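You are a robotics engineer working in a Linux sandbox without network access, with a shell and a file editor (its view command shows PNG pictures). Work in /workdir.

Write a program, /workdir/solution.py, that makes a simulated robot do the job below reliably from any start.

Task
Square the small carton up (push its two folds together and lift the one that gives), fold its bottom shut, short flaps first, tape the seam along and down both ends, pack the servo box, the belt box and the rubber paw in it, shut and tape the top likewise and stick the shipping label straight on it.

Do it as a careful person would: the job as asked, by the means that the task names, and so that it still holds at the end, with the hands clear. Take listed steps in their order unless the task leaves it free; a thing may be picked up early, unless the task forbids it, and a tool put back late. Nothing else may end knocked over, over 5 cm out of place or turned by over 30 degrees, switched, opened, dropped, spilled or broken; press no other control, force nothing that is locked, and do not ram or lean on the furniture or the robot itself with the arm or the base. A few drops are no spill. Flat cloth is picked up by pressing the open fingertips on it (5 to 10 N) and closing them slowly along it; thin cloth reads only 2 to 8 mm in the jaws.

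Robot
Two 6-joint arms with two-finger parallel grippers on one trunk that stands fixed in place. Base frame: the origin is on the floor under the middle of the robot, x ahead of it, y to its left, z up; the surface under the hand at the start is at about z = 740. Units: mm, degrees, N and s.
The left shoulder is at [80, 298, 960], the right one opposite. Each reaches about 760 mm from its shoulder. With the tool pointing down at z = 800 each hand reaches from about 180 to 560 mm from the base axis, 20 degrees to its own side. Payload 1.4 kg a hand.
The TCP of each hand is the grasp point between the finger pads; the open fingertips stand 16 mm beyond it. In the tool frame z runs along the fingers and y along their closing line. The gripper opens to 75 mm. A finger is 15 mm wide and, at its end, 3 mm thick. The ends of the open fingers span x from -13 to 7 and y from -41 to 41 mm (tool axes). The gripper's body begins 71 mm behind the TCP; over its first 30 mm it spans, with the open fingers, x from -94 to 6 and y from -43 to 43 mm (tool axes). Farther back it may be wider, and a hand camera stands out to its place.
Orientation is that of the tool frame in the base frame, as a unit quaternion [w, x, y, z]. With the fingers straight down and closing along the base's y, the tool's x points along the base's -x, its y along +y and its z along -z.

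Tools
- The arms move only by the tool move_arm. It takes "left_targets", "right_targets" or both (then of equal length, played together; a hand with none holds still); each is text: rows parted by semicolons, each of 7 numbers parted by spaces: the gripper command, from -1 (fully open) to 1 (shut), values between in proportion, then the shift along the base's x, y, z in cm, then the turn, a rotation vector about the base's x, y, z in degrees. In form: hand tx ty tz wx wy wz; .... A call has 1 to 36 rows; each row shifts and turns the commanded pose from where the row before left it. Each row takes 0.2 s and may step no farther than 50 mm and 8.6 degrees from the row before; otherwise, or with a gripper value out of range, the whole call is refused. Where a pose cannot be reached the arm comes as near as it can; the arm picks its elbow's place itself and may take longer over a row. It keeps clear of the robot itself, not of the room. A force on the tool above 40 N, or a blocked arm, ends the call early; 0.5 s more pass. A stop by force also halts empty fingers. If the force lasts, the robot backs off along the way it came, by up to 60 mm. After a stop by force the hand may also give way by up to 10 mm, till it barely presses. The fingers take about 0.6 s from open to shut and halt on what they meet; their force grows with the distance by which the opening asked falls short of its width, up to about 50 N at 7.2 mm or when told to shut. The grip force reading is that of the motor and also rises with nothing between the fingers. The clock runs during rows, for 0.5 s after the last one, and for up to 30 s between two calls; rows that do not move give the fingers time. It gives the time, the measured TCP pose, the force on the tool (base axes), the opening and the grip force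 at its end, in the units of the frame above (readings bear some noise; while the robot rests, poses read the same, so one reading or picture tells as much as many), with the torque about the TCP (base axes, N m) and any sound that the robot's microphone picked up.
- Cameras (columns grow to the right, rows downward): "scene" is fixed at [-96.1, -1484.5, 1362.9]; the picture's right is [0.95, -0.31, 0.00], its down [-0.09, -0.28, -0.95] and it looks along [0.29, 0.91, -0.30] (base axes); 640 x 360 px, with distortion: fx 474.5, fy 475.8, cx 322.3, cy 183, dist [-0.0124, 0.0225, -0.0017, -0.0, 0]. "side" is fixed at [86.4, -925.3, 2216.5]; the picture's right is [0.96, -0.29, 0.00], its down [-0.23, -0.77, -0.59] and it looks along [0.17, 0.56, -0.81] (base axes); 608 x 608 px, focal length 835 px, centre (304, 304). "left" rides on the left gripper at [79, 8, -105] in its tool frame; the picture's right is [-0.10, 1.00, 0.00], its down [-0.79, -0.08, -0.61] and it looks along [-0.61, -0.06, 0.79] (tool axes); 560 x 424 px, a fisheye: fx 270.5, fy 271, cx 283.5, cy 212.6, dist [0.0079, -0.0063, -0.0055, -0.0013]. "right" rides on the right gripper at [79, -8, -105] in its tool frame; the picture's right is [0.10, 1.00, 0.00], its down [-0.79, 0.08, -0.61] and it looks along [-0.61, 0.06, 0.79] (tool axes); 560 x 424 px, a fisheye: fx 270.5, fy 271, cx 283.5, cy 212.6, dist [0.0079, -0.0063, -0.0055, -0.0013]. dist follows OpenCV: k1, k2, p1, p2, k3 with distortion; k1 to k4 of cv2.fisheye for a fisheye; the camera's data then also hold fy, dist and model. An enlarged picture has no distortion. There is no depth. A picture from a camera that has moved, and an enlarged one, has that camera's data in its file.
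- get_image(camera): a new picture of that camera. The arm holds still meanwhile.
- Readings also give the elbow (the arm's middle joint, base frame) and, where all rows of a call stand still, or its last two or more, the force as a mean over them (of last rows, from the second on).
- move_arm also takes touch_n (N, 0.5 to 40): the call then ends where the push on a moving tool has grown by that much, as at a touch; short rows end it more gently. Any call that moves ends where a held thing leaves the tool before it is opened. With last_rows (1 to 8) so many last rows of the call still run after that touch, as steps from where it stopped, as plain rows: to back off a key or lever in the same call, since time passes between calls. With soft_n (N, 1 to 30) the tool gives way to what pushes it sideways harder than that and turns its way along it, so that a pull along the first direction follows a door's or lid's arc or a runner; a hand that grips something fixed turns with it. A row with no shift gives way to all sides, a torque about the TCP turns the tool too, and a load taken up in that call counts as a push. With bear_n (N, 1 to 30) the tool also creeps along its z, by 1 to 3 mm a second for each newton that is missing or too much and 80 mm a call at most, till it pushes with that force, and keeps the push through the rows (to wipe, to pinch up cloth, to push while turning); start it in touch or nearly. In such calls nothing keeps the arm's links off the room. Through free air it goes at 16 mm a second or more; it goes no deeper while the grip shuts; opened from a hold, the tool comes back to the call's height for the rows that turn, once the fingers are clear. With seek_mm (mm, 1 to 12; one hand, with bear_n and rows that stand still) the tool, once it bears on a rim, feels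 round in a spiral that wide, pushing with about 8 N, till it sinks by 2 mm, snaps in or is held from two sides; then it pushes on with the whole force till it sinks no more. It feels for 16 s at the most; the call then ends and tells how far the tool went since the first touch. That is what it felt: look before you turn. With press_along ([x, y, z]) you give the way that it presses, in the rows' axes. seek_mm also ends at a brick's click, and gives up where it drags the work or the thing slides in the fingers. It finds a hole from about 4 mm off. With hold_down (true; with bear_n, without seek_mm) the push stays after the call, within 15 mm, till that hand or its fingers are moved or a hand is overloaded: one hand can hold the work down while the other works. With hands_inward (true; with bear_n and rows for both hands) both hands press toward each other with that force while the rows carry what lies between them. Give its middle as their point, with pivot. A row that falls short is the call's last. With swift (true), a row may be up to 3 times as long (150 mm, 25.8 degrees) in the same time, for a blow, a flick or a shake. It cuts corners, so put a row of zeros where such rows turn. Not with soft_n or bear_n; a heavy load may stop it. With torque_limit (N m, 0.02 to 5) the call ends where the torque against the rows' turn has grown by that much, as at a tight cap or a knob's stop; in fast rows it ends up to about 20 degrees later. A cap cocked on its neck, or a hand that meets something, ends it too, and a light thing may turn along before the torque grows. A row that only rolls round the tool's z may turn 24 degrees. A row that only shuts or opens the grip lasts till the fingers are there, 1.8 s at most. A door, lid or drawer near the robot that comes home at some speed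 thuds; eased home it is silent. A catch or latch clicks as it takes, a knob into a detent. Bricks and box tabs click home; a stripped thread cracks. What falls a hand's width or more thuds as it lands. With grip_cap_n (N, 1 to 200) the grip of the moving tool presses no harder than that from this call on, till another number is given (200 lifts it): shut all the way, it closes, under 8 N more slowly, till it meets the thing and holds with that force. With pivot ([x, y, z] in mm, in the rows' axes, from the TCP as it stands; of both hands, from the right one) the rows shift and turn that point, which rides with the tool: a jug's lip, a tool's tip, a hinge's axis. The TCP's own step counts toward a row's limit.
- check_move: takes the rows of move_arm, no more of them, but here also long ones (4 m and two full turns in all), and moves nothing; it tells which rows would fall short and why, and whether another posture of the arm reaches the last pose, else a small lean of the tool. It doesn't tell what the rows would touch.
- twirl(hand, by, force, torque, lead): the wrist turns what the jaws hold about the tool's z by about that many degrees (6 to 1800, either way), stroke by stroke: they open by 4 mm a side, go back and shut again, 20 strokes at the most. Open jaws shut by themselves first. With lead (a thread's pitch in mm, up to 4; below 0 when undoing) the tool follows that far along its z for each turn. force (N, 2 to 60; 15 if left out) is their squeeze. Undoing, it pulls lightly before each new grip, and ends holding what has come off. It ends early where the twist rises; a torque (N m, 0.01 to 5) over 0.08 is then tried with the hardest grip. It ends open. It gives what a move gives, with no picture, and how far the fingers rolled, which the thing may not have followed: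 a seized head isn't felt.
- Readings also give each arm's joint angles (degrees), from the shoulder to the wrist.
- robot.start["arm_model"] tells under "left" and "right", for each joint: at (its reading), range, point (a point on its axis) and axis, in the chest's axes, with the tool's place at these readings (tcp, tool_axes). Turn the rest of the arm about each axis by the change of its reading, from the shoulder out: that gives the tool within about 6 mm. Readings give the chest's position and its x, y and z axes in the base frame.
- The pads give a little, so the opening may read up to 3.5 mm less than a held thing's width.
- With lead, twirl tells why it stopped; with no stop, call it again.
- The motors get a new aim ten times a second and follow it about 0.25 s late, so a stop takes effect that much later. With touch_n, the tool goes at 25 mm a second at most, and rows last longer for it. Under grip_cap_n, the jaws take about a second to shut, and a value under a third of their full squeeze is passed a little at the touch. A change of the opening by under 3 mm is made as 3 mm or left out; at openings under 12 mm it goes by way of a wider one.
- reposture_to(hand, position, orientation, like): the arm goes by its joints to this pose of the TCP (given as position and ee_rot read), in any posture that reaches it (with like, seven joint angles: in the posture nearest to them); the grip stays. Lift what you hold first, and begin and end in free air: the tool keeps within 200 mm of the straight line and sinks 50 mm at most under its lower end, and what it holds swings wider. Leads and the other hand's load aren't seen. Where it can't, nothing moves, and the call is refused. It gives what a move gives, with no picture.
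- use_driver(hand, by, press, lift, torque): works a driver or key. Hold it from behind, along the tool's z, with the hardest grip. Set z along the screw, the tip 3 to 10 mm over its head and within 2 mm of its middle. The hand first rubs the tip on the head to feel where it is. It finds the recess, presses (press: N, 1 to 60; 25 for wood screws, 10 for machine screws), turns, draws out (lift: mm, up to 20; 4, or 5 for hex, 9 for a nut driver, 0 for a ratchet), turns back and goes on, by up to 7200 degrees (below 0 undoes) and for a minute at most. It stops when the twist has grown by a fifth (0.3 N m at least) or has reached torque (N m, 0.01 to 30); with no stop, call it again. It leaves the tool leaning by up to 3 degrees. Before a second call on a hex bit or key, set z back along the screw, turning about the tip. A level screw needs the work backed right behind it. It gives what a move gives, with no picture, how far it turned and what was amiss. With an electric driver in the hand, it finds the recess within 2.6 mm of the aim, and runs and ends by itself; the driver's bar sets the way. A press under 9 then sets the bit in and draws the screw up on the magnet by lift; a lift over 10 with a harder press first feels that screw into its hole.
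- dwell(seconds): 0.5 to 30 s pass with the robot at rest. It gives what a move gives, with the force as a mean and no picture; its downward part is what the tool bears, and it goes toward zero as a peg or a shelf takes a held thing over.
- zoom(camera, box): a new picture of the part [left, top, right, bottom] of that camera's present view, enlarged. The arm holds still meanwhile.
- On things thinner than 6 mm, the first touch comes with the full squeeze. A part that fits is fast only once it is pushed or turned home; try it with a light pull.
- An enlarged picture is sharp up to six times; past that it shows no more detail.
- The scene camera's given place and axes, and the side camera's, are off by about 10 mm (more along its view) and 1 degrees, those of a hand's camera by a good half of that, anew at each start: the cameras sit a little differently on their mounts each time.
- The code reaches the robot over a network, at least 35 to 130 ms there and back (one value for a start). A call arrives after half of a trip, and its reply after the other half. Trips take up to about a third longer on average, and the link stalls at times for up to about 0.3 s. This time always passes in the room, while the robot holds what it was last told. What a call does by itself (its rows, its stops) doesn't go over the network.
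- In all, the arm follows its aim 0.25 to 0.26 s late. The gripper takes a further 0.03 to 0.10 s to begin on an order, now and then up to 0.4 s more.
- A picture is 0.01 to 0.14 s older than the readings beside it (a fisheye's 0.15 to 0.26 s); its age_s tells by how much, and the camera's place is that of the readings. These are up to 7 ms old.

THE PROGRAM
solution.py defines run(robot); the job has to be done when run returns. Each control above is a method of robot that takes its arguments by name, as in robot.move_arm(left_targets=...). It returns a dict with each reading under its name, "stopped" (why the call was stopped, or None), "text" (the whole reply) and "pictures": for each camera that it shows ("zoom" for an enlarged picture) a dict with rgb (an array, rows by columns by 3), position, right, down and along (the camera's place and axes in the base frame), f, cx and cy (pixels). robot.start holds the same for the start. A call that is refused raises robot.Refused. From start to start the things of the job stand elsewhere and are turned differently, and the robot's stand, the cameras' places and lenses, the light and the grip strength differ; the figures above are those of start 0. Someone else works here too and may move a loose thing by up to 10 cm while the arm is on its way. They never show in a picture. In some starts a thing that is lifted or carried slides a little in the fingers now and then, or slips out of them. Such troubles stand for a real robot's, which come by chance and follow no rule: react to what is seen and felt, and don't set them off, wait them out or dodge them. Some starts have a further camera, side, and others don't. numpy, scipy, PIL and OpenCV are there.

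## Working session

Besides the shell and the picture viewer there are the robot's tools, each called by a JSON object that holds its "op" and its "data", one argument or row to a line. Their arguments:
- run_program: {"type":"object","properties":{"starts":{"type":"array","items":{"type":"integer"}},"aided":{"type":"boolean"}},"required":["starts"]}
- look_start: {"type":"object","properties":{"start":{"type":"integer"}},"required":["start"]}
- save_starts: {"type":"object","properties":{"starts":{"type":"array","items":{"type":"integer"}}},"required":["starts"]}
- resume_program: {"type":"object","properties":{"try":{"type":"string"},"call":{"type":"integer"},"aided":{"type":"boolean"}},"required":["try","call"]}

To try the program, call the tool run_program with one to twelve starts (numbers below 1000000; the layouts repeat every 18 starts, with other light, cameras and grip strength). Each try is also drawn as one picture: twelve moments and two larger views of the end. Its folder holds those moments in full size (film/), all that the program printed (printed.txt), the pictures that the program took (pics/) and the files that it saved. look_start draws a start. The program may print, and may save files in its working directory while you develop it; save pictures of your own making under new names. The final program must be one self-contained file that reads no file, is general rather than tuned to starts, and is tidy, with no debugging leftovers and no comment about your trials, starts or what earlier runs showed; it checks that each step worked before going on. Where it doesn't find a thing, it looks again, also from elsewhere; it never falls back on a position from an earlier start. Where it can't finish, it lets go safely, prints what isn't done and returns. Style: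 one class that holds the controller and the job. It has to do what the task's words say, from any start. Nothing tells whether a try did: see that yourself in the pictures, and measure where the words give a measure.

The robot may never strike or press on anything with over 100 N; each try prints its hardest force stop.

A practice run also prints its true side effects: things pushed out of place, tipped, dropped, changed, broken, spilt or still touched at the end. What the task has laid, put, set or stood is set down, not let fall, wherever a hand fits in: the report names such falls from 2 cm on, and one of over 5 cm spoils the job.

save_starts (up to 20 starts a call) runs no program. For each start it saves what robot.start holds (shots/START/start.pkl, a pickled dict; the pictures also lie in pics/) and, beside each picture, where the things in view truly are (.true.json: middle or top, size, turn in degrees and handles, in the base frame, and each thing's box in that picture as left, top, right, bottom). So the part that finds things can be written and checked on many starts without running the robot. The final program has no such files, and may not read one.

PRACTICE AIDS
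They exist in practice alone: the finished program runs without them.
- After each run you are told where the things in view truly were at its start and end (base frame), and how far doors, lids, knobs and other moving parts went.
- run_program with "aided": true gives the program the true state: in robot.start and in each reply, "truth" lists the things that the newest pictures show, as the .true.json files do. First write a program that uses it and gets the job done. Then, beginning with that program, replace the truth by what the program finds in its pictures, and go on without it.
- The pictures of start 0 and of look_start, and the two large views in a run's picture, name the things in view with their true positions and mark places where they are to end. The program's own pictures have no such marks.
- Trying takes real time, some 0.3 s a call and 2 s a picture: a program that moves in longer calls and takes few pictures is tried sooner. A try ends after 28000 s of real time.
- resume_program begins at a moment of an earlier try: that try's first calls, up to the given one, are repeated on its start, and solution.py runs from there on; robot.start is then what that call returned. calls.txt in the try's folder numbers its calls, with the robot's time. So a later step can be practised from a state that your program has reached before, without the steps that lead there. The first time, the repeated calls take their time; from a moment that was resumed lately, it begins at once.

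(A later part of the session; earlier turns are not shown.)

```bash
cd /workdir; wc -l src/*.py; cat src/a_head.py src/b_math.py
```

```text
   82 src/a_head.py
  280 src/b_math.py
  306 src/c_shapes.py
  279 src/d_arm.py
  213 src/e_see.py
  705 src/f_job.py
 1865 total
"""Make up, pack, tape and label a small carton with a two-armed robot.

The arms are soft and read their poses some millimetres wrong. So the job begins with a survey, in which
the hand cameras calibrate the arms and map the table. From then on each step looks, acts and looks again.
Units are mm, degrees and N, and places are given in the base frame unless they say otherwise.
"""
from collections import namedtuple
from types import SimpleNamespace

import cv2
import numpy as np
from scipy.linalg import block_diag
from scipy.spatial.distance import cdist
from scipy.spatial.transform import Rotation

X, Y, Z = np.eye(3)
ZERO = np.zeros(3)
TABLE = 740.0

# The robot
HANDS = ('left', 'right')
SIDE = {'left': -1, 'right': 1}
OTHER = {'left': 'right', 'right': 'left'}
SHOULDER = {'left': np.array([60.0, 300, 960]), 'right': np.array([60.0, -300, 960])}
SHOULDER_LINK, UPPER_ARM, FOREARM, WRIST_LINK, ELBOW_BEND = 20.0, 264.0, 252.25, 74.0, 13.76
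WRIST_TO_TCP = np.array([44.0, 0, 166.3])
JOINT_RANGE = np.array([[-148, 173], [-88, 118], [ELBOW_BEND + 19, 175], [-88, 88], [2, 178], [-118, 118]])
STIFFNESS = np.array([80, 80, 80, 11.5, 11.5, 11.5])    # N m per radian at the motors
PLAY = np.array([0, 0.04, 0.12, 0.35, 1.0, 0])          # degrees per N m that the motors do not read
HOME = np.array([-10, 12, 95, 68, 90, -10])
OPEN, SHUT = 75.0, 0.0
TIP = np.array([0, 0, 16.0])
CAMERA = np.array([79.0, 0, -105])
GAZE = np.array([-0.3, 0, 0.954])                       # the line of sight that the fingers leave free
SURVEY_JOINTS = np.array([[0, 19, 106, 49, 131, -84], [27, 15, 119, 1, 99, -86], [24, 42, 60, 77, 78, -93],
                          [31, 40, 89, 76, 144, -101], [62, 14, 131, 62, 143, 3], [51, 31, 78, 72, 93, 103],
                          [19, 26, 93, 52, 53, 77], [-6, 16, 107, 56, 49, 78], [-31, 10, 140, -15, 43, 101]])

MAP_STEP = 5.0
MAP_X, MAP_Y = np.arange(150, 800, MAP_STEP), np.arange(-780, 500, MAP_STEP)

# The carton: inner size, the heights of its walls (the short ones are lower), its flaps and the tape's width
LENGTH, WIDTH, CARD, FLAP, TAPE = 220.0, 150.0, 3.5, 76.0, 48.0
HINGES = np.array([44.0, 44, 48, 48])    # from the middle of the walls at -x, +x, -y and +y
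CREASE_MOMENTS = (300.0, 300, 420, 420)    # N mm
SHORT, LONG = (0, 1), (3, 2)    # the flaps that the left and the right hand fold

# The tape gun as it lies on its side, with x from its handle to its roller
HUB = np.array([37.0, 11, 29])
HANDLE = np.array([-90.0, -15, 29])
ROLLER = np.array([143.0, -45, 29])
GUN_CENTRE, GUN_WEIGHT = np.array([15.0, -5, 26]), 5.0

# The things to pack lie on a board about as thick as the carton's floor, and the label on a feeder
BOARD, FEEDER = TABLE + 8, TABLE + 75
LABEL_Y = -28.0    # where the label goes, from the seam

SURE = 0.16    # the least score at which a fit of the carton's edges is believed

# The carton's heading while it is folded and taped, and while it is packed
WORK_YAW, PACK_YAW = -39.0, -132.0

Pose = namedtuple('Pose', 'p R')
Box = namedtuple('Box', 'p R half')
# The tool's point `tip` is to be at p and to exert force and moment there; along `gives` it goes where the work lets it.
Aim = namedtuple('Aim', 'p R tip force moment gives', defaults=(TIP, ZERO, ZERO, ZERO))

# The carton's middle and heading, the angle between its walls, the fold of the flaps at the end that is worked on,
# whether it lies on a long wall, whether its other end is shut, and whether the end that is worked on is taped.
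Carton = namedtuple('Carton', 'x y yaw wall flaps lying shut taped', defaults=(False,))
# A thing's parts for many guesses at once: their middles, their half axes as columns, and which of them are round.
Solids = namedtuple('Solids', 'centres halves round')

# A small thing: the measure of its colour and the levels of that to try, its size, and its corners for a size.
Thing = namedtuple('Thing', 'name measure levels size corners')
# Where a thing was seen: the frame of its underside, and its size as it lies.
Sight = namedtuple('Sight', 'p R size')
# Where a thing goes in the carton, how far from its middle it is gripped, and how the tool leans along and across it.
Berth = namedtuple('Berth', 'x y offset lean tilt')

TRUNK_BEAM = Box(np.array([60.0, 0, 821]), np.eye(3), np.array([100, 400, 36]))


# ---------------------------------------------------------------------------------------------------- geometry

def vec(*values):
    return np.array(values, float)


def stack(*parts):
    """Join arrays of like or broadcastable shape along a new last axis."""
    return np.stack(np.broadcast_arrays(*parts), -1).astype(float)


def norm(v):
    return np.linalg.norm(v, axis=-1)


def unit(v):
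    return v / (norm(v)[..., None] + 1e-12)


def dot(a, b):
    return (a * b).sum(-1)


def sind(angle):
    return np.sin(np.radians(angle))


def cosd(angle):
    return np.cos(np.radians(angle))


def atand(y, x):
    return np.degrees(np.arctan2(y, x))


def wrap(angle, period=360):
    return (angle + period / 2) % period - period / 2


def heading(angle):
    return stack(cosd(angle), sind(angle), 0)


def mix(a, b, angle):
    """The direction that lies `angle` from a toward b, which is square to it."""
    return cosd(angle)[..., None] * a + sind(angle)[..., None] * b


def spin(axis, angle):
    return turned(np.outer(angle, unit(axis))).reshape(np.shape(angle) + (3, 3))


def turned(rotation_vector):
    return Rotation.from_rotvec(rotation_vector, degrees=True).as_matrix()


def rotvec(R):
    return Rotation.from_matrix(R).as_rotvec(degrees=True)


def axes(z, x):
    """The orientation with this z axis whose x axis is nearest to x."""
    z = unit(z)
    x = unit(x - z * dot(x, z)[..., None])
    return stack(x, np.cross(z, x), z)


def jaw_axes(z, closing, camera_side):
    """The tool orientation with its fingers along z, closing along that line, the camera toward that side."""
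    x = np.cross(closing, z)
    return axes(z, x if x @ camera_side > 0 else -x)


def on_table(x, y, yaw):
    return Pose(vec(x, y, TABLE), spin(Z, yaw))


def at(frame, x, y, z):
    return frame.p + stack(x, y, z) @ frame.R.T


def way(frame, x, y, z):
    return frame.R @ vec(x, y, z)


def local(frame, points):
    return (points - frame.p) @ frame.R


def yaw_of(frame):
    return atand(frame.R[1, 0], frame.R[0, 0])


def grid(*ranges):
    """All combinations of the given values, one in each row."""
    return stack(*np.meshgrid(*ranges, indexing='ij')).reshape(-1, len(ranges))


def box_gap(box, centres, radii):
    """How far the nearest of some spheres is from a box."""
    beyond = np.abs(local(box, centres)) - box.half
    return (norm(np.maximum(beyond, 0)) + np.minimum(beyond.max(-1), 0) - radii).min(-1)


# -------------------------------------------------------------------------------------------------- kinematics

def forward(hand, q):
    """The tool's pose and each joint's place and axis at the joint angles q, for one posture or many."""
    side = SIDE[hand]
    turn, shoulder, elbow, pitch, swing, roll = np.moveaxis(np.asarray(q, float), -1, 0)
    out, across = heading(side * turn), heading(side * turn + 90)
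    first = SHOULDER[hand] + 0 * out
    second = first + SHOULDER_LINK * out
    third = second + UPPER_ARM * mix(Z, out, shoulder)
    fourth = third + FOREARM * mix(Z, out, shoulder + elbow - ELBOW_BEND)
    last_link = mix(Z, out, shoulder + elbow + pitch)
    wrist = fourth + WRIST_LINK * last_link
    hinge = np.cross(across, last_link)
    z = mix(last_link, across, side * (90 - swing))
    x = mix(hinge, np.cross(z, hinge), side * roll)
    R = stack(x, np.cross(z, x), z)
    places = np.stack([first, second, third, fourth, wrist, wrist], -2)
    directions = np.stack([side * Z + 0 * out, across, across, across, side * hinge, side * z], -2)
    return Pose(wrist + R @ WRIST_TO_TCP, R), places, directions


def inverse(hand, pose):
    """The joint angles for one tool pose or many, and the degrees that are left to the nearest limit."""
    side = SIDE[hand]
    x, z = pose.R[..., 0], pose.R[..., 2]
    wrist = pose.p - pose.R @ WRIST_TO_TCP - SHOULDER[hand]
    turn = atand(wrist[..., 1], wrist[..., 0])
    out, across = heading(turn), heading(turn + 90)
    slope = atand(dot(z, out), z[..., 2]) % 360
    last_link = mix(Z, out, slope)
    span = wrist - WRIST_LINK * last_link - SHOULDER_LINK * out
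    cosine = (dot(span, span) - UPPER_ARM ** 2 - FOREARM ** 2) / (2 * UPPER_ARM * FOREARM)
    bend = np.degrees(np.arccos(np.clip(cosine, -1, 1)))
    shoulder = atand(dot(span, out), span[..., 2]) - atand(FOREARM * sind(bend), UPPER_ARM + FOREARM * cosd(bend))
    hinge = np.cross(across, last_link)
    q = stack(side * turn, shoulder, bend + ELBOW_BEND, slope - shoulder - bend - ELBOW_BEND,
              90 - side * atand(dot(z, across), dot(z, last_link)), side * atand(dot(np.cross(hinge, x), z), dot(hinge, x)))
    margin = np.minimum(q - JOINT_RANGE[:, 0], JOINT_RANGE[:, 1] - q).min(-1)
    return q, margin - 500 * np.maximum(cosine - 1, 0)


def shifted(hand, pose, change):
    """The pose that results when the joints turn by change(tool pose, joint places, joint axes)."""
    q = inverse(hand, pose)[0]
    before, places, directions = forward(hand, q)
    after = forward(hand, q + change(before, places, directions))[0]
    return Pose(pose.p + after.p - before.p, after.R @ before.R.T @ pose.R)


def droop(tool, places, directions):
    """The degrees by which each joint gives under the arm's own weight, unseen by its motor."""
    centres = [places[1:3].mean(0), places[2:4].mean(0), places[3], places[4], at(tool, -44, 0, -100)]
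    moments = np.cross(np.array(centres) - places[:, None], -9.81e-3 * Z)
    return PLAY * dot(np.triu(np.tile([1.0, 1.0, 0.4, 0.35, 0.8], (6, 1)), -1), dot(moments, directions[:, None]))


def loaded(hand, pose, point, force, moment):
    """The pose to command so that the soft arm, standing at `pose`, exerts a force at `point` and a moment."""
    def wind_up(_, places, directions):
        return np.degrees(dot(directions, np.cross(point - places, force) / 1000 + moment) / STIFFNESS)
    return shifted(hand, pose, wind_up)


def arm_spheres(hand, q, opening, load=()):
    """Centres and radii of spheres that cover an arm, its hand and the load's spheres (in tool axes)."""
    tool, places, directions = forward(hand, q)
    fingers = [(x, side * (opening / 2 + y), z, r) for side in (-1, 1) for x, y, z, r in
               ((1, 2, 10, 7), (-3, 4, -5, 11), (-7, 8, -25, 16), (-8, 14, -50, 17), (-38, 10, -50, 17))]
    body = [(x, y, -84, 22) for x in (-74, -44, -14) for y in (-30, 0, 30)]
    rest = [(-44, 0, -122, 34), (15, 0, -112, 12), (48, 0, -112, 12), (84, -8 * SIDE[hand], -112, 19)]
    held = np.array(fingers + body + rest + list(load), float)
    centres = [tool.p[..., None, :] + held[:, :3] @ np.swapaxes(tool.R, -1, -2)]
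    for joint, count in ((1, 6), (2, 7), (3, 3)):
        share = np.linspace(0, 1, count)[:, None]
        centres.append((1 - share) * places[..., [joint], :] + share * places[..., [joint + 1], :])
    centres.append(places[..., [4], :] - 45 * SIDE[hand] * directions[..., [4], :])
    return np.concatenate(centres, -2), np.r_[held[:, 3], np.full(17, 38.0)]


# ----------------------------------------------------------------------------------------------------- cameras

def distort(lens, angle):
    k, square = lens.dist, angle * angle
    return 1 + square * (k[0] + square * (k[1] + square * (k[2] + square * k[3])))


def pixels(lens, points):
    """Where a fisheye lens shows points that are given in its own axes."""
    radius = np.hypot(points[..., 0], points[..., 1]) + 1e-9
    angle = np.arctan2(radius, points[..., 2])
    return points[..., :2] * (angle * distort(lens, angle) / radius)[..., None] * lens.focal + lens.centre


def bearings(lens, uv):
    """The directions, in the camera's own axes, in which pixels look."""
    flat = (uv - lens.centre) / lens.focal
    angle = radius = norm(flat) + 1e-9
    for _ in range(6):
        angle = radius / distort(lens, angle)
    return stack(*np.moveaxis(flat, -1, 0) * np.sin(angle) / radius, np.cos(angle))


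def project(view, points):
    return pixels(view, local(view, points))


def on_level(view, uv, height):
    """The points at the given height that pixels show."""
    rays = bearings(view, uv) @ view.R.T
    return view.p + rays * ((height - view.p[2]) / rays[..., 2:])


def sample(image, uv):
    """An image's values at any array of pixel places; zero outside it."""
    flat = uv.reshape(-1, 2).astype(np.float32)
    padded = np.pad(flat, ((0, -len(flat) % 512), (0, 0))).reshape(-1, 512, 2)
    values = cv2.remap(image, padded, None, cv2.INTER_LINEAR)
    return values.reshape(-1, *image.shape[2:])[:len(flat)].reshape(uv.shape[:-1] + image.shape[2:])


def feature_tracks(views):
    """Lists of (view number, pixel) that show one and the same feature."""
    sift = cv2.SIFT_create(2000, contrastThreshold=0.012)
    found = []
    for view in views:
        keys, looks = sift.detectAndCompute(cv2.cvtColor(view.rgb, cv2.COLOR_RGB2GRAY), view.clear)
        uv = np.array([key.pt for key in keys]) - 0.25
        found.append((uv, np.sqrt(looks / looks.sum(1, keepdims=True)), bearings(view, uv)))
    parent = {}

    def root(item):
        while parent.setdefault(item, item) != item:
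            item = parent[item]
        return item

    for i, (_, looks_i, rays_i) in enumerate(found):
        for j, (_, looks_j, rays_j) in enumerate(found[:i]):
            likeness = looks_i @ looks_j.T
            planes = np.cross(unit(views[i].p - views[j].p), rays_i @ views[i].R.T)
            likeness[np.abs(planes @ views[j].R @ rays_j.T) > 0.15] = 0
            a, b = np.arange(len(likeness)), likeness.argmax(1)
            best, mutual = likeness[a, b], likeness.argmax(0)[b] == a
            likeness[a, b] = 0
            keep = mutual & (1 - best < 0.6 * (1 - likeness.max(1)))
            a, b = a[keep], b[keep]
            if len(a) < 12:
                continue
            agree = cv2.findEssentialMat(rays_i[a, :2] / rays_i[a, 2:], rays_j[b, :2] / rays_j[b, 2:], np.eye(3),
                                         cv2.RANSAC, 0.999, 1 / views[i].focal[0])[1]
            if agree is not None and agree.sum() >= 12:
                for m, n in zip(a[agree.ravel() > 0], b[agree.ravel() > 0]):
                    parent[root((i, m))] = root((j, n))
    tracks = {}
    for item in list(parent):
        tracks.setdefault(root(item), []).append(item)
    return [[(i, found[i][0][k]) for i, k in track] for track in tracks.values()
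            if len({i for i, _ in track}) == len(track)]


def sum_by(index, values, count):
    total = np.zeros((count,) + values.shape[1:])
    np.add.at(total, index, values)
    return total


def triangulate(eyes, rays, point_of, count):
    """The points where bundles of rays meet, and which of them lie sensibly in front of their cameras."""
    square = np.eye(3) - rays[:, :, None] * rays[:, None, :]
    points = np.linalg.solve(sum_by(point_of, square, count) + 1e-9 * np.eye(3),
                             sum_by(point_of, square @ eyes[..., None], count))[..., 0]
    seen = points[point_of] - eyes
    wrong = (dot(unit(seen), rays) < 0.95) | (norm(seen) < 120) | (norm(seen) > 4000)
    return points, np.bincount(point_of, wrong, count) == 0
```

```bash
cd /workdir; cat src/d_arm.py
```

```text
class Packer:
    """The controller of both arms, what it sees, and the job."""

    def __init__(self, robot):
        self.robot = robot
        self.reading = robot.start
        self.random = np.random.default_rng(0)
        self.errors = {hand: np.zeros(12) for hand in HANDS}    # of six joint readings, camera place and camera turn
        self.mount = {}    # each hand camera's pose on its tool, as told
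        self.wood = {}    # the table's tint in each hand camera
        self.order = {hand: self.read_pose(hand) for hand in HANDS}    # the commanded poses, in the robot's own terms
        self.lag = {hand: np.zeros(6) for hand in HANDS}    # what has to be added to an aim for the hand to get there
        self.opening = {hand: OPEN for hand in HANDS}
        self.load = {hand: () for hand in HANDS}    # spheres that cover what a hand holds
        self.busy = {hand: False for hand in HANDS}    # whether a hand presses on something or holds it
        self.heard = ''
        self.floor = TABLE + 130    # free travel stays above this height
        self.edge_room = self.free_room = None    # maps of the distance to the table's edge and to the things on it
        self.leaflet = self.gun = None
        self.carton = self.last_seen = None    # the carton as it should now be, and as it was last seen
        self.bench = self.dock = None    # where the carton is folded and taped, and where it is packed
        self.park = self.gun_home = None    # where the gun lies ready, and where it belongs
        self.held = {}    # the width of what a hand carries, and how to lay that down should the job break off
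        self.sights = {}    # where the small things were last seen

    # ------------------------------------------------------------------------------------------------ the arms

    def read_pose(self, hand):
        w, x, y, z = self.reading[f'{hand}_ee_rot']
        return Pose(vec(*self.reading[f'{hand}_position']), Rotation.from_quat([x, y, z, w]).as_matrix())

    def width(self, hand):
        return self.reading[f'{hand}_width']

    def true_pose(self, hand, read):
        return shifted(hand, read, lambda *arm: self.errors[hand][:6] + droop(*arm))

    def as_read(self, hand, true):
        return shifted(hand, true, lambda *arm: -self.errors[hand][:6] - droop(*arm))

    def pose(self, hand):
        return self.true_pose(hand, self.read_pose(hand))

    def joints(self, hand):
        return inverse(hand, self.order[hand])[0]

    def command(self, hand, aim):
        """The pose to order for an aim. Where the arm falls short, the tool leans outward about its tip."""
        lag = self.lag[hand]
        outward = (aim.p - SHOULDER[hand]) * (X + Y)
        for lean in range(0, 41, 2):
            R = spin(np.cross(outward, Z), lean) @ turned(lag[3:]) @ aim.R
            pose = Pose(aim.p + lag[:3] - R @ aim.tip, R)
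            if inverse(hand, pose)[1] > -3:
                pose = self.as_read(hand, loaded(hand, pose, aim.p, aim.force, aim.moment))
                if inverse(hand, pose)[1] > 2:
                    return pose
        raise RuntimeError(f'the {hand} hand cannot reach {aim.p.round()}')

    def play(self, paths, step=35, swing=7, rest=0, **options):
        """Move the hands together through lists of commanded poses, in rows of at most `step` mm and `swing` degrees."""
        rows = {hand: [] for hand in paths}
        for poses in zip(*paths.values()):
            legs = {hand: np.r_[pose.p - self.order[hand].p, rotvec(pose.R @ self.order[hand].R.T)]
                    for hand, pose in zip(paths, poses)}
            count = 1 + int(max(max(norm(leg[:3]) / step, norm(leg[3:]) / swing) for leg in legs.values()))
            for hand, pose in zip(paths, poses):
                rows[hand] += [legs[hand] / count * (0.1, 0.1, 0.1, 1, 1, 1)] * count
                self.order[hand] = pose
        texts = {hand: [' '.join(f'{value:.4f}' for value in (1 - 2 * self.opening[hand] / OPEN, *row))
                        for row in rows[hand] + [np.zeros(6)] * rest] for hand in paths}
        self.heard = ''
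        for first in range(0, max(map(len, texts.values())), 36):
            targets = {f'{hand}_targets': '; '.join(text[first:first + 36]) for hand, text in texts.items()}
            self.reading = self.robot.move_arm(**targets, **options)
            self.heard += str(self.reading.get('heard') or '')
            trouble = self.reading['stopped'] or 'out of reach' * ('out of reach' in self.reading['text'])
            for hand, (width, _) in list(self.held.items()):
                if self.width(hand) < width - 8 or f'({hand} hand): the held thing left' in trouble:
                    self.carries(hand, ())
                    trouble = f'the {hand} hand has lost what it held'
            if trouble:
                self.order.update({hand: self.read_pose(hand) for hand in paths})
                raise RuntimeError(f'a move ended early: {trouble}')

    def carries(self, hand, spheres, put_back=None):
        """Note the spheres that cover what a hand now holds, if anything, and how to lay it down."""
        self.load[hand] = spheres
        self.held.pop(hand, None)
        if put_back:
            self.held[hand] = self.width(hand), put_back

    def drive(self, step=12, swing=5, gain=0.5, turn_gain=0.0, **aims):
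        """Move hands in straight lines to an aim or through a list of aims, and learn how far they lag behind."""
        aims = {hand: aim if isinstance(aim, list) else [aim] for hand, aim in aims.items()}
        self.play({hand: [self.command(hand, aim) for aim in path] for hand, path in aims.items()}, step, swing)
        misses = {}
        for hand, path in aims.items():
            aim, pose = path[-1], self.pose(hand)
            self.busy[hand] = aim.force.any() or len(self.load[hand]) > 0
            misses[hand] = aim.p - at(pose, *aim.tip)
            self.lag[hand] = self.lag[hand] + np.r_[gain * (misses[hand] - aim.gives * (misses[hand] @ aim.gives)),
                                                    turn_gain * rotvec(aim.R @ pose.R.T)]
            self.lag[hand] = np.clip(self.lag[hand], -vec(25, 25, 25, 8, 8, 8), vec(25, 25, 25, 8, 8, 8))
        return misses

    def settle(self, within=2.0, step=15, turn_gain=0.0, **aims):
        """Drive to aims in free air, and again until the hands are there."""
        for _ in range(4):
            if max(map(norm, self.drive(step, gain=0.8, turn_gain=turn_gain, **aims).values())) < within:
                return

    def grip(self, hand, opening, **options):
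        self.opening[hand] = opening
        self.play({hand: [self.order[hand]]}, **options)
        return self.width(hand)

    def wait(self, seconds):
        self.reading = self.robot.dwell(seconds=seconds)

    def room(self, hand, q):
        """How much room postures have, beyond a margin, to the table's things, the robot, the leaflet and the carton."""
        centres, radii = self.spheres(hand, q)
        other, other_radii = self.spheres(OTHER[hand], inverse(OTHER[hand], self.read_pose(OTHER[hand]))[0])
        apart = (cdist(centres.reshape(-1, 3), other) - other_radii).min(-1).reshape(centres.shape[:-1])
        boxes = [TRUNK_BEAM] + [box for box in (self.leaflet, self.carton and carton_box(self.carton)) if box]
        return stack((centres[..., 2] - radii).min(-1) - self.floor, (apart - radii).min(-1) - 45,
                     *[box_gap(box, centres, radii) - 25 for box in boxes])

    def spheres(self, hand, q):
        return arm_spheres(hand, q + self.errors[hand][:6], self.opening[hand], self.load[hand])

    def route(self, hand, goal):
        """Joint angles along a short free way to the posture `goal`, or None. Near its ends it may have less room."""
        start = self.joints(hand)
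        lever = vec(6, 6, 5, 3, 3, 2)
        noise = self.random.normal(size=(400, 2, 6)) * np.linspace(0.3, 1.6, 400)[:, None, None] * (12, 12, 14, 18, 14, 14)
        vias = np.array([0.8 * start + 0.2 * goal, 0.2 * start + 0.8 * goal]) + noise - vec(0, 8, 3, -6, 0, 0)
        vias[::3] = (start + goal) / 2 + 1.5 * noise[::3, :1] - vec(0, 10, 3, -6, 0, 0)
        ways = [np.vstack([start, via, goal]) for via in np.clip(vias, JOINT_RANGE[:, 0] + 6, JOINT_RANGE[:, 1] - 6)]
        ways.sort(key=lambda corners: norm(np.diff(corners, axis=0) * lever).sum())
        for corners in [np.array([start, goal])] + ways:
            marks = np.r_[0, np.cumsum(norm(np.diff(corners, axis=0) * lever) + 1e-6)]
            gone = np.linspace(0, marks[-1], int(marks[-1] / 20) + 2)
            q = stack(*[np.interp(gone, marks, angles) for angles in corners.T])
            room = self.room(hand, q)
            least = np.minimum(room[0] + 0.1 * gone[:, None], room[-1] + 0.1 * gone[::-1, None])
            if (room > np.minimum(least, 0) - 3).all() and np.allclose(inverse(hand, forward(hand, q)[0])[0], q):
                return q
        return None

    def travel(self, **goals):
        """Bring hands through free air, one after the other, to aims or to joint angles. An idle hand makes way."""
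        idle = {hand for hand in HANDS if not self.busy[hand]}
        for hand, goal in goals.items():
            idle.discard(hand)
            self.lag[hand] = np.zeros(6)
            q = inverse(hand, self.command(hand, goal))[0] if isinstance(goal, Aim) else goal
            may_yield = idle and q is not HOME
            path = None if may_yield and self.room(hand, q)[1] < 0 else self.route(hand, q)
            if path is None and may_yield:
                self.travel(**{OTHER[hand]: HOME})
                path = self.route(hand, q)
            if path is None:
                raise RuntimeError(f'the {hand} hand finds no free way')
            self.play({hand: [Pose(p, R) for p, R in zip(*forward(hand, path[1:])[0])]}, rest=2)

    # --------------------------------------------------------------------------------------------- the cameras

    def camera_pose(self, view):
        tool, errors, mount = self.true_pose(view.hand, view.tool), self.errors[view.hand], self.mount[view.hand]
        return Pose(at(tool, *mount.p + errors[6:9]), tool.R @ turned(errors[9:]) @ mount.R)

    def picture(self, hand, show_load=False):
        """A view from a hand's camera, with the mask of the pixels that the robot does not cover."""
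        shot = self.robot.get_image(camera=hand)['pictures'][hand]
        tool = self.read_pose(hand)
        self.mount.setdefault(hand, Pose(local(tool, shot['position']), tool.R.T @ axes(shot['along'], shot['right'])))
        view = SimpleNamespace(hand=hand, rgb=shot['rgb'], tint=tint_of(shot['rgb']), tool=tool, edges={},
                               dist=shot['dist'], focal=vec(shot['f'], shot['fy']), centre=vec(shot['cx'], shot['cy']))
        view.p, view.R = self.camera_pose(view)
        view.clear = cv2.circle(np.zeros(view.rgb.shape[:2], np.uint8), view.centre.astype(int), 272, 255, -1)
        for arm in HANDS:
            centres, radii = arm_spheres(arm, inverse(arm, self.pose(arm))[0], self.width(arm),
                                         () if show_load else self.load[arm])
            for centre, radius in zip(local(view, centres), radii):
                if centre[2] > 0.3 * norm(centre) > 0.4 * radius:
                    cv2.circle(view.clear, pixels(view, centre).astype(int),
                               int(view.focal[0] * np.arcsin(radius / norm(centre))) + 8, 0, -1)
        return view

    def face(self, hand, target, bearing, elevation=55, distance=380):
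        """Turn a hand's camera on a point from about the given bearing, elevation and distance, as the arm can manage."""
        self.opening[hand] = SHUT
        stray = self.random.normal(size=(3000, 3)) * np.linspace(0.3, 2, 3000)[:, None]
        eyes = target + (distance + 30 * stray[:, :1]) * mix(heading(bearing + 15 * stray[:, 1]), Z,
                                                            np.minimum(elevation + 8 * stray[:, 2], 88))
        R = axes(target - eyes, heading(self.random.uniform(0, 360, 3000))) @ axes(GAZE, X).T
        q, margin = inverse(hand, Pose(eyes - R @ CAMERA, R))
        cost = dot(stray, stray) + norm(q - self.joints(hand)) / 40
        q = q[np.argsort(np.where(margin > 8, cost, np.inf))[:min(300, (margin > 8).sum())]]
        free = q[self.room(hand, q).min(-1) > 5] if len(q) else q
        if not len(free):
            raise RuntimeError(f'the {hand} camera finds no place to look from')
        self.travel(**{hand: free[0]})

    def look(self, hand, *where):
        self.face(hand, *where)
        return self.picture(hand)

    def calibrate(self, views):
        """Adjust views, features and the arms' errors until they agree. Returns the well-placed features."""
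        tracks = feature_tracks(views)
        count, size = len(tracks), 6 * len(views)
        view_of, uv = map(np.array, zip(*[sight for track in tracks for sight in track]))
        point_of = np.repeat(np.arange(count), [len(track) for track in tracks])
        rays = np.array([bearings(views[i], pixel) for i, pixel in zip(view_of, uv)])
        lens = views[0]
        for turn, scale in enumerate([15] * 3 + [6] * 3 + [2.5] * 3 + [1] * 9):
            eyes, R = np.array([view.p for view in views])[view_of], np.array([view.R for view in views])[view_of]
            if turn in (0, 3, 6, 9):
                points, good = triangulate(eyes, (R @ rays[..., None])[..., 0], point_of, count)
            seen = points[point_of] - eyes
            inside = (seen[:, None] @ R)[:, 0]
            error = pixels(lens, inside) - pixels(lens, rays)
            by_point = stack(*[pixels(lens, inside + 1e-3 * e) - pixels(lens, inside) for e in (X, Y, Z)]) \
                @ R.transpose(0, 2, 1) * 1e3
            by_view = np.concatenate([-by_point, np.cross(by_point, seen[:, None])], -1)
            weight = (good[point_of] / (1 + dot(error, error) / scale ** 2) / max(0.4, scale / 3) ** 2)[:, None, None]
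            point_t, view_t = weight * by_point.transpose(0, 2, 1), weight * by_view.transpose(0, 2, 1)
            firmness = sum_by(point_of, point_t @ by_point, count) * (1 + 1e-4 * np.eye(3)) + 1e-7 * np.eye(3)
            point_pull = sum_by(point_of, point_t @ error[..., None], count)[..., 0]
            if turn == 12:
                sure = good & (np.linalg.inv(firmness)[:, 2, 2] < 2.25)
                levels = TABLE + np.arange(-12, 12, 0.25)
                level = levels[np.exp(-0.5 * ((points[sure, 2:] - levels) / 1.5) ** 2).sum(0).argmax()]
                on_top = sure & (np.abs(points[:, 2] - level) < 3)
            if turn >= 12:
                firmness[on_top, 2, 2] += 0.25
                point_pull[on_top, 2] += 0.25 * (points[on_top, 2] - TABLE)
            spread = np.linalg.inv(firmness)
            link = np.zeros((count, len(views), 6, 3))
            link[point_of, view_of] = view_t @ by_point
            link = link.reshape(count, size, 3)
            matrix, pull = self.arm_terms(views)
            matrix[:size, :size] += block_diag(*sum_by(view_of, view_t @ by_view, len(views))) \
                - np.tensordot(link @ spread, link, ((0, 2), (0, 2)))
            pull[:size] += sum_by(view_of, view_t @ error[..., None], len(views)).ravel() \
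                - (link @ spread @ point_pull[..., None]).sum(0)[:, 0]
            change = -np.linalg.solve(matrix, pull)
            points = points - (spread @ (point_pull + change[:size] @ link)[..., None])[..., 0]
            for view, step in zip(views, change[:size].reshape(-1, 6)):
                view.p, view.R = view.p + step[:3], turned(np.degrees(step[3:])) @ view.R
            for hand, step in zip(HANDS, change[size:].reshape(2, 12)):
                self.errors[hand] = self.errors[hand] + step
        if (np.bincount(view_of, good[point_of] & (norm(error) < 1), len(views)) > 20).mean() < 0.6:
            raise RuntimeError('the survey shows too little to calibrate the arms')
        return points[good & (np.trace(spread, axis1=1, axis2=2) < 9)]

    def arm_terms(self, views):
        """Normal equations that tie each view to its arm, and keep the arms' errors small."""
        size = 6 * len(views)
        prior = np.tile(np.repeat([1.5, 1.5, 5, 0.35], 3) ** -2.0, 2)
        slack = np.repeat([0.6, np.radians(0.09)], 3) ** -2.0
        matrix = np.diag(np.r_[np.zeros(size), prior])
        pull = np.r_[np.zeros(size), prior * np.concatenate([self.errors[hand] for hand in HANDS])]
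        for i, view in enumerate(views):
            expected = self.camera_pose(view)
            tool, places, directions = forward(view.hand, inverse(view.hand, view.tool)[0])
            by_joints = np.radians(np.vstack([np.cross(directions, expected.p - places).T, directions.T]))
            slope = np.zeros((6, size + 24))
            slope[:, 6 * i:6 * i + 6] = np.eye(6)
            first = size + 12 * HANDS.index(view.hand)
            slope[:, first:first + 12] = -np.hstack([by_joints, block_diag(tool.R, np.radians(tool.R))])
            matrix += slope.T * slack @ slope
            pull += slope.T * slack @ np.r_[view.p - expected.p, np.radians(rotvec(view.R @ expected.R.T))]
        return matrix, pull
```

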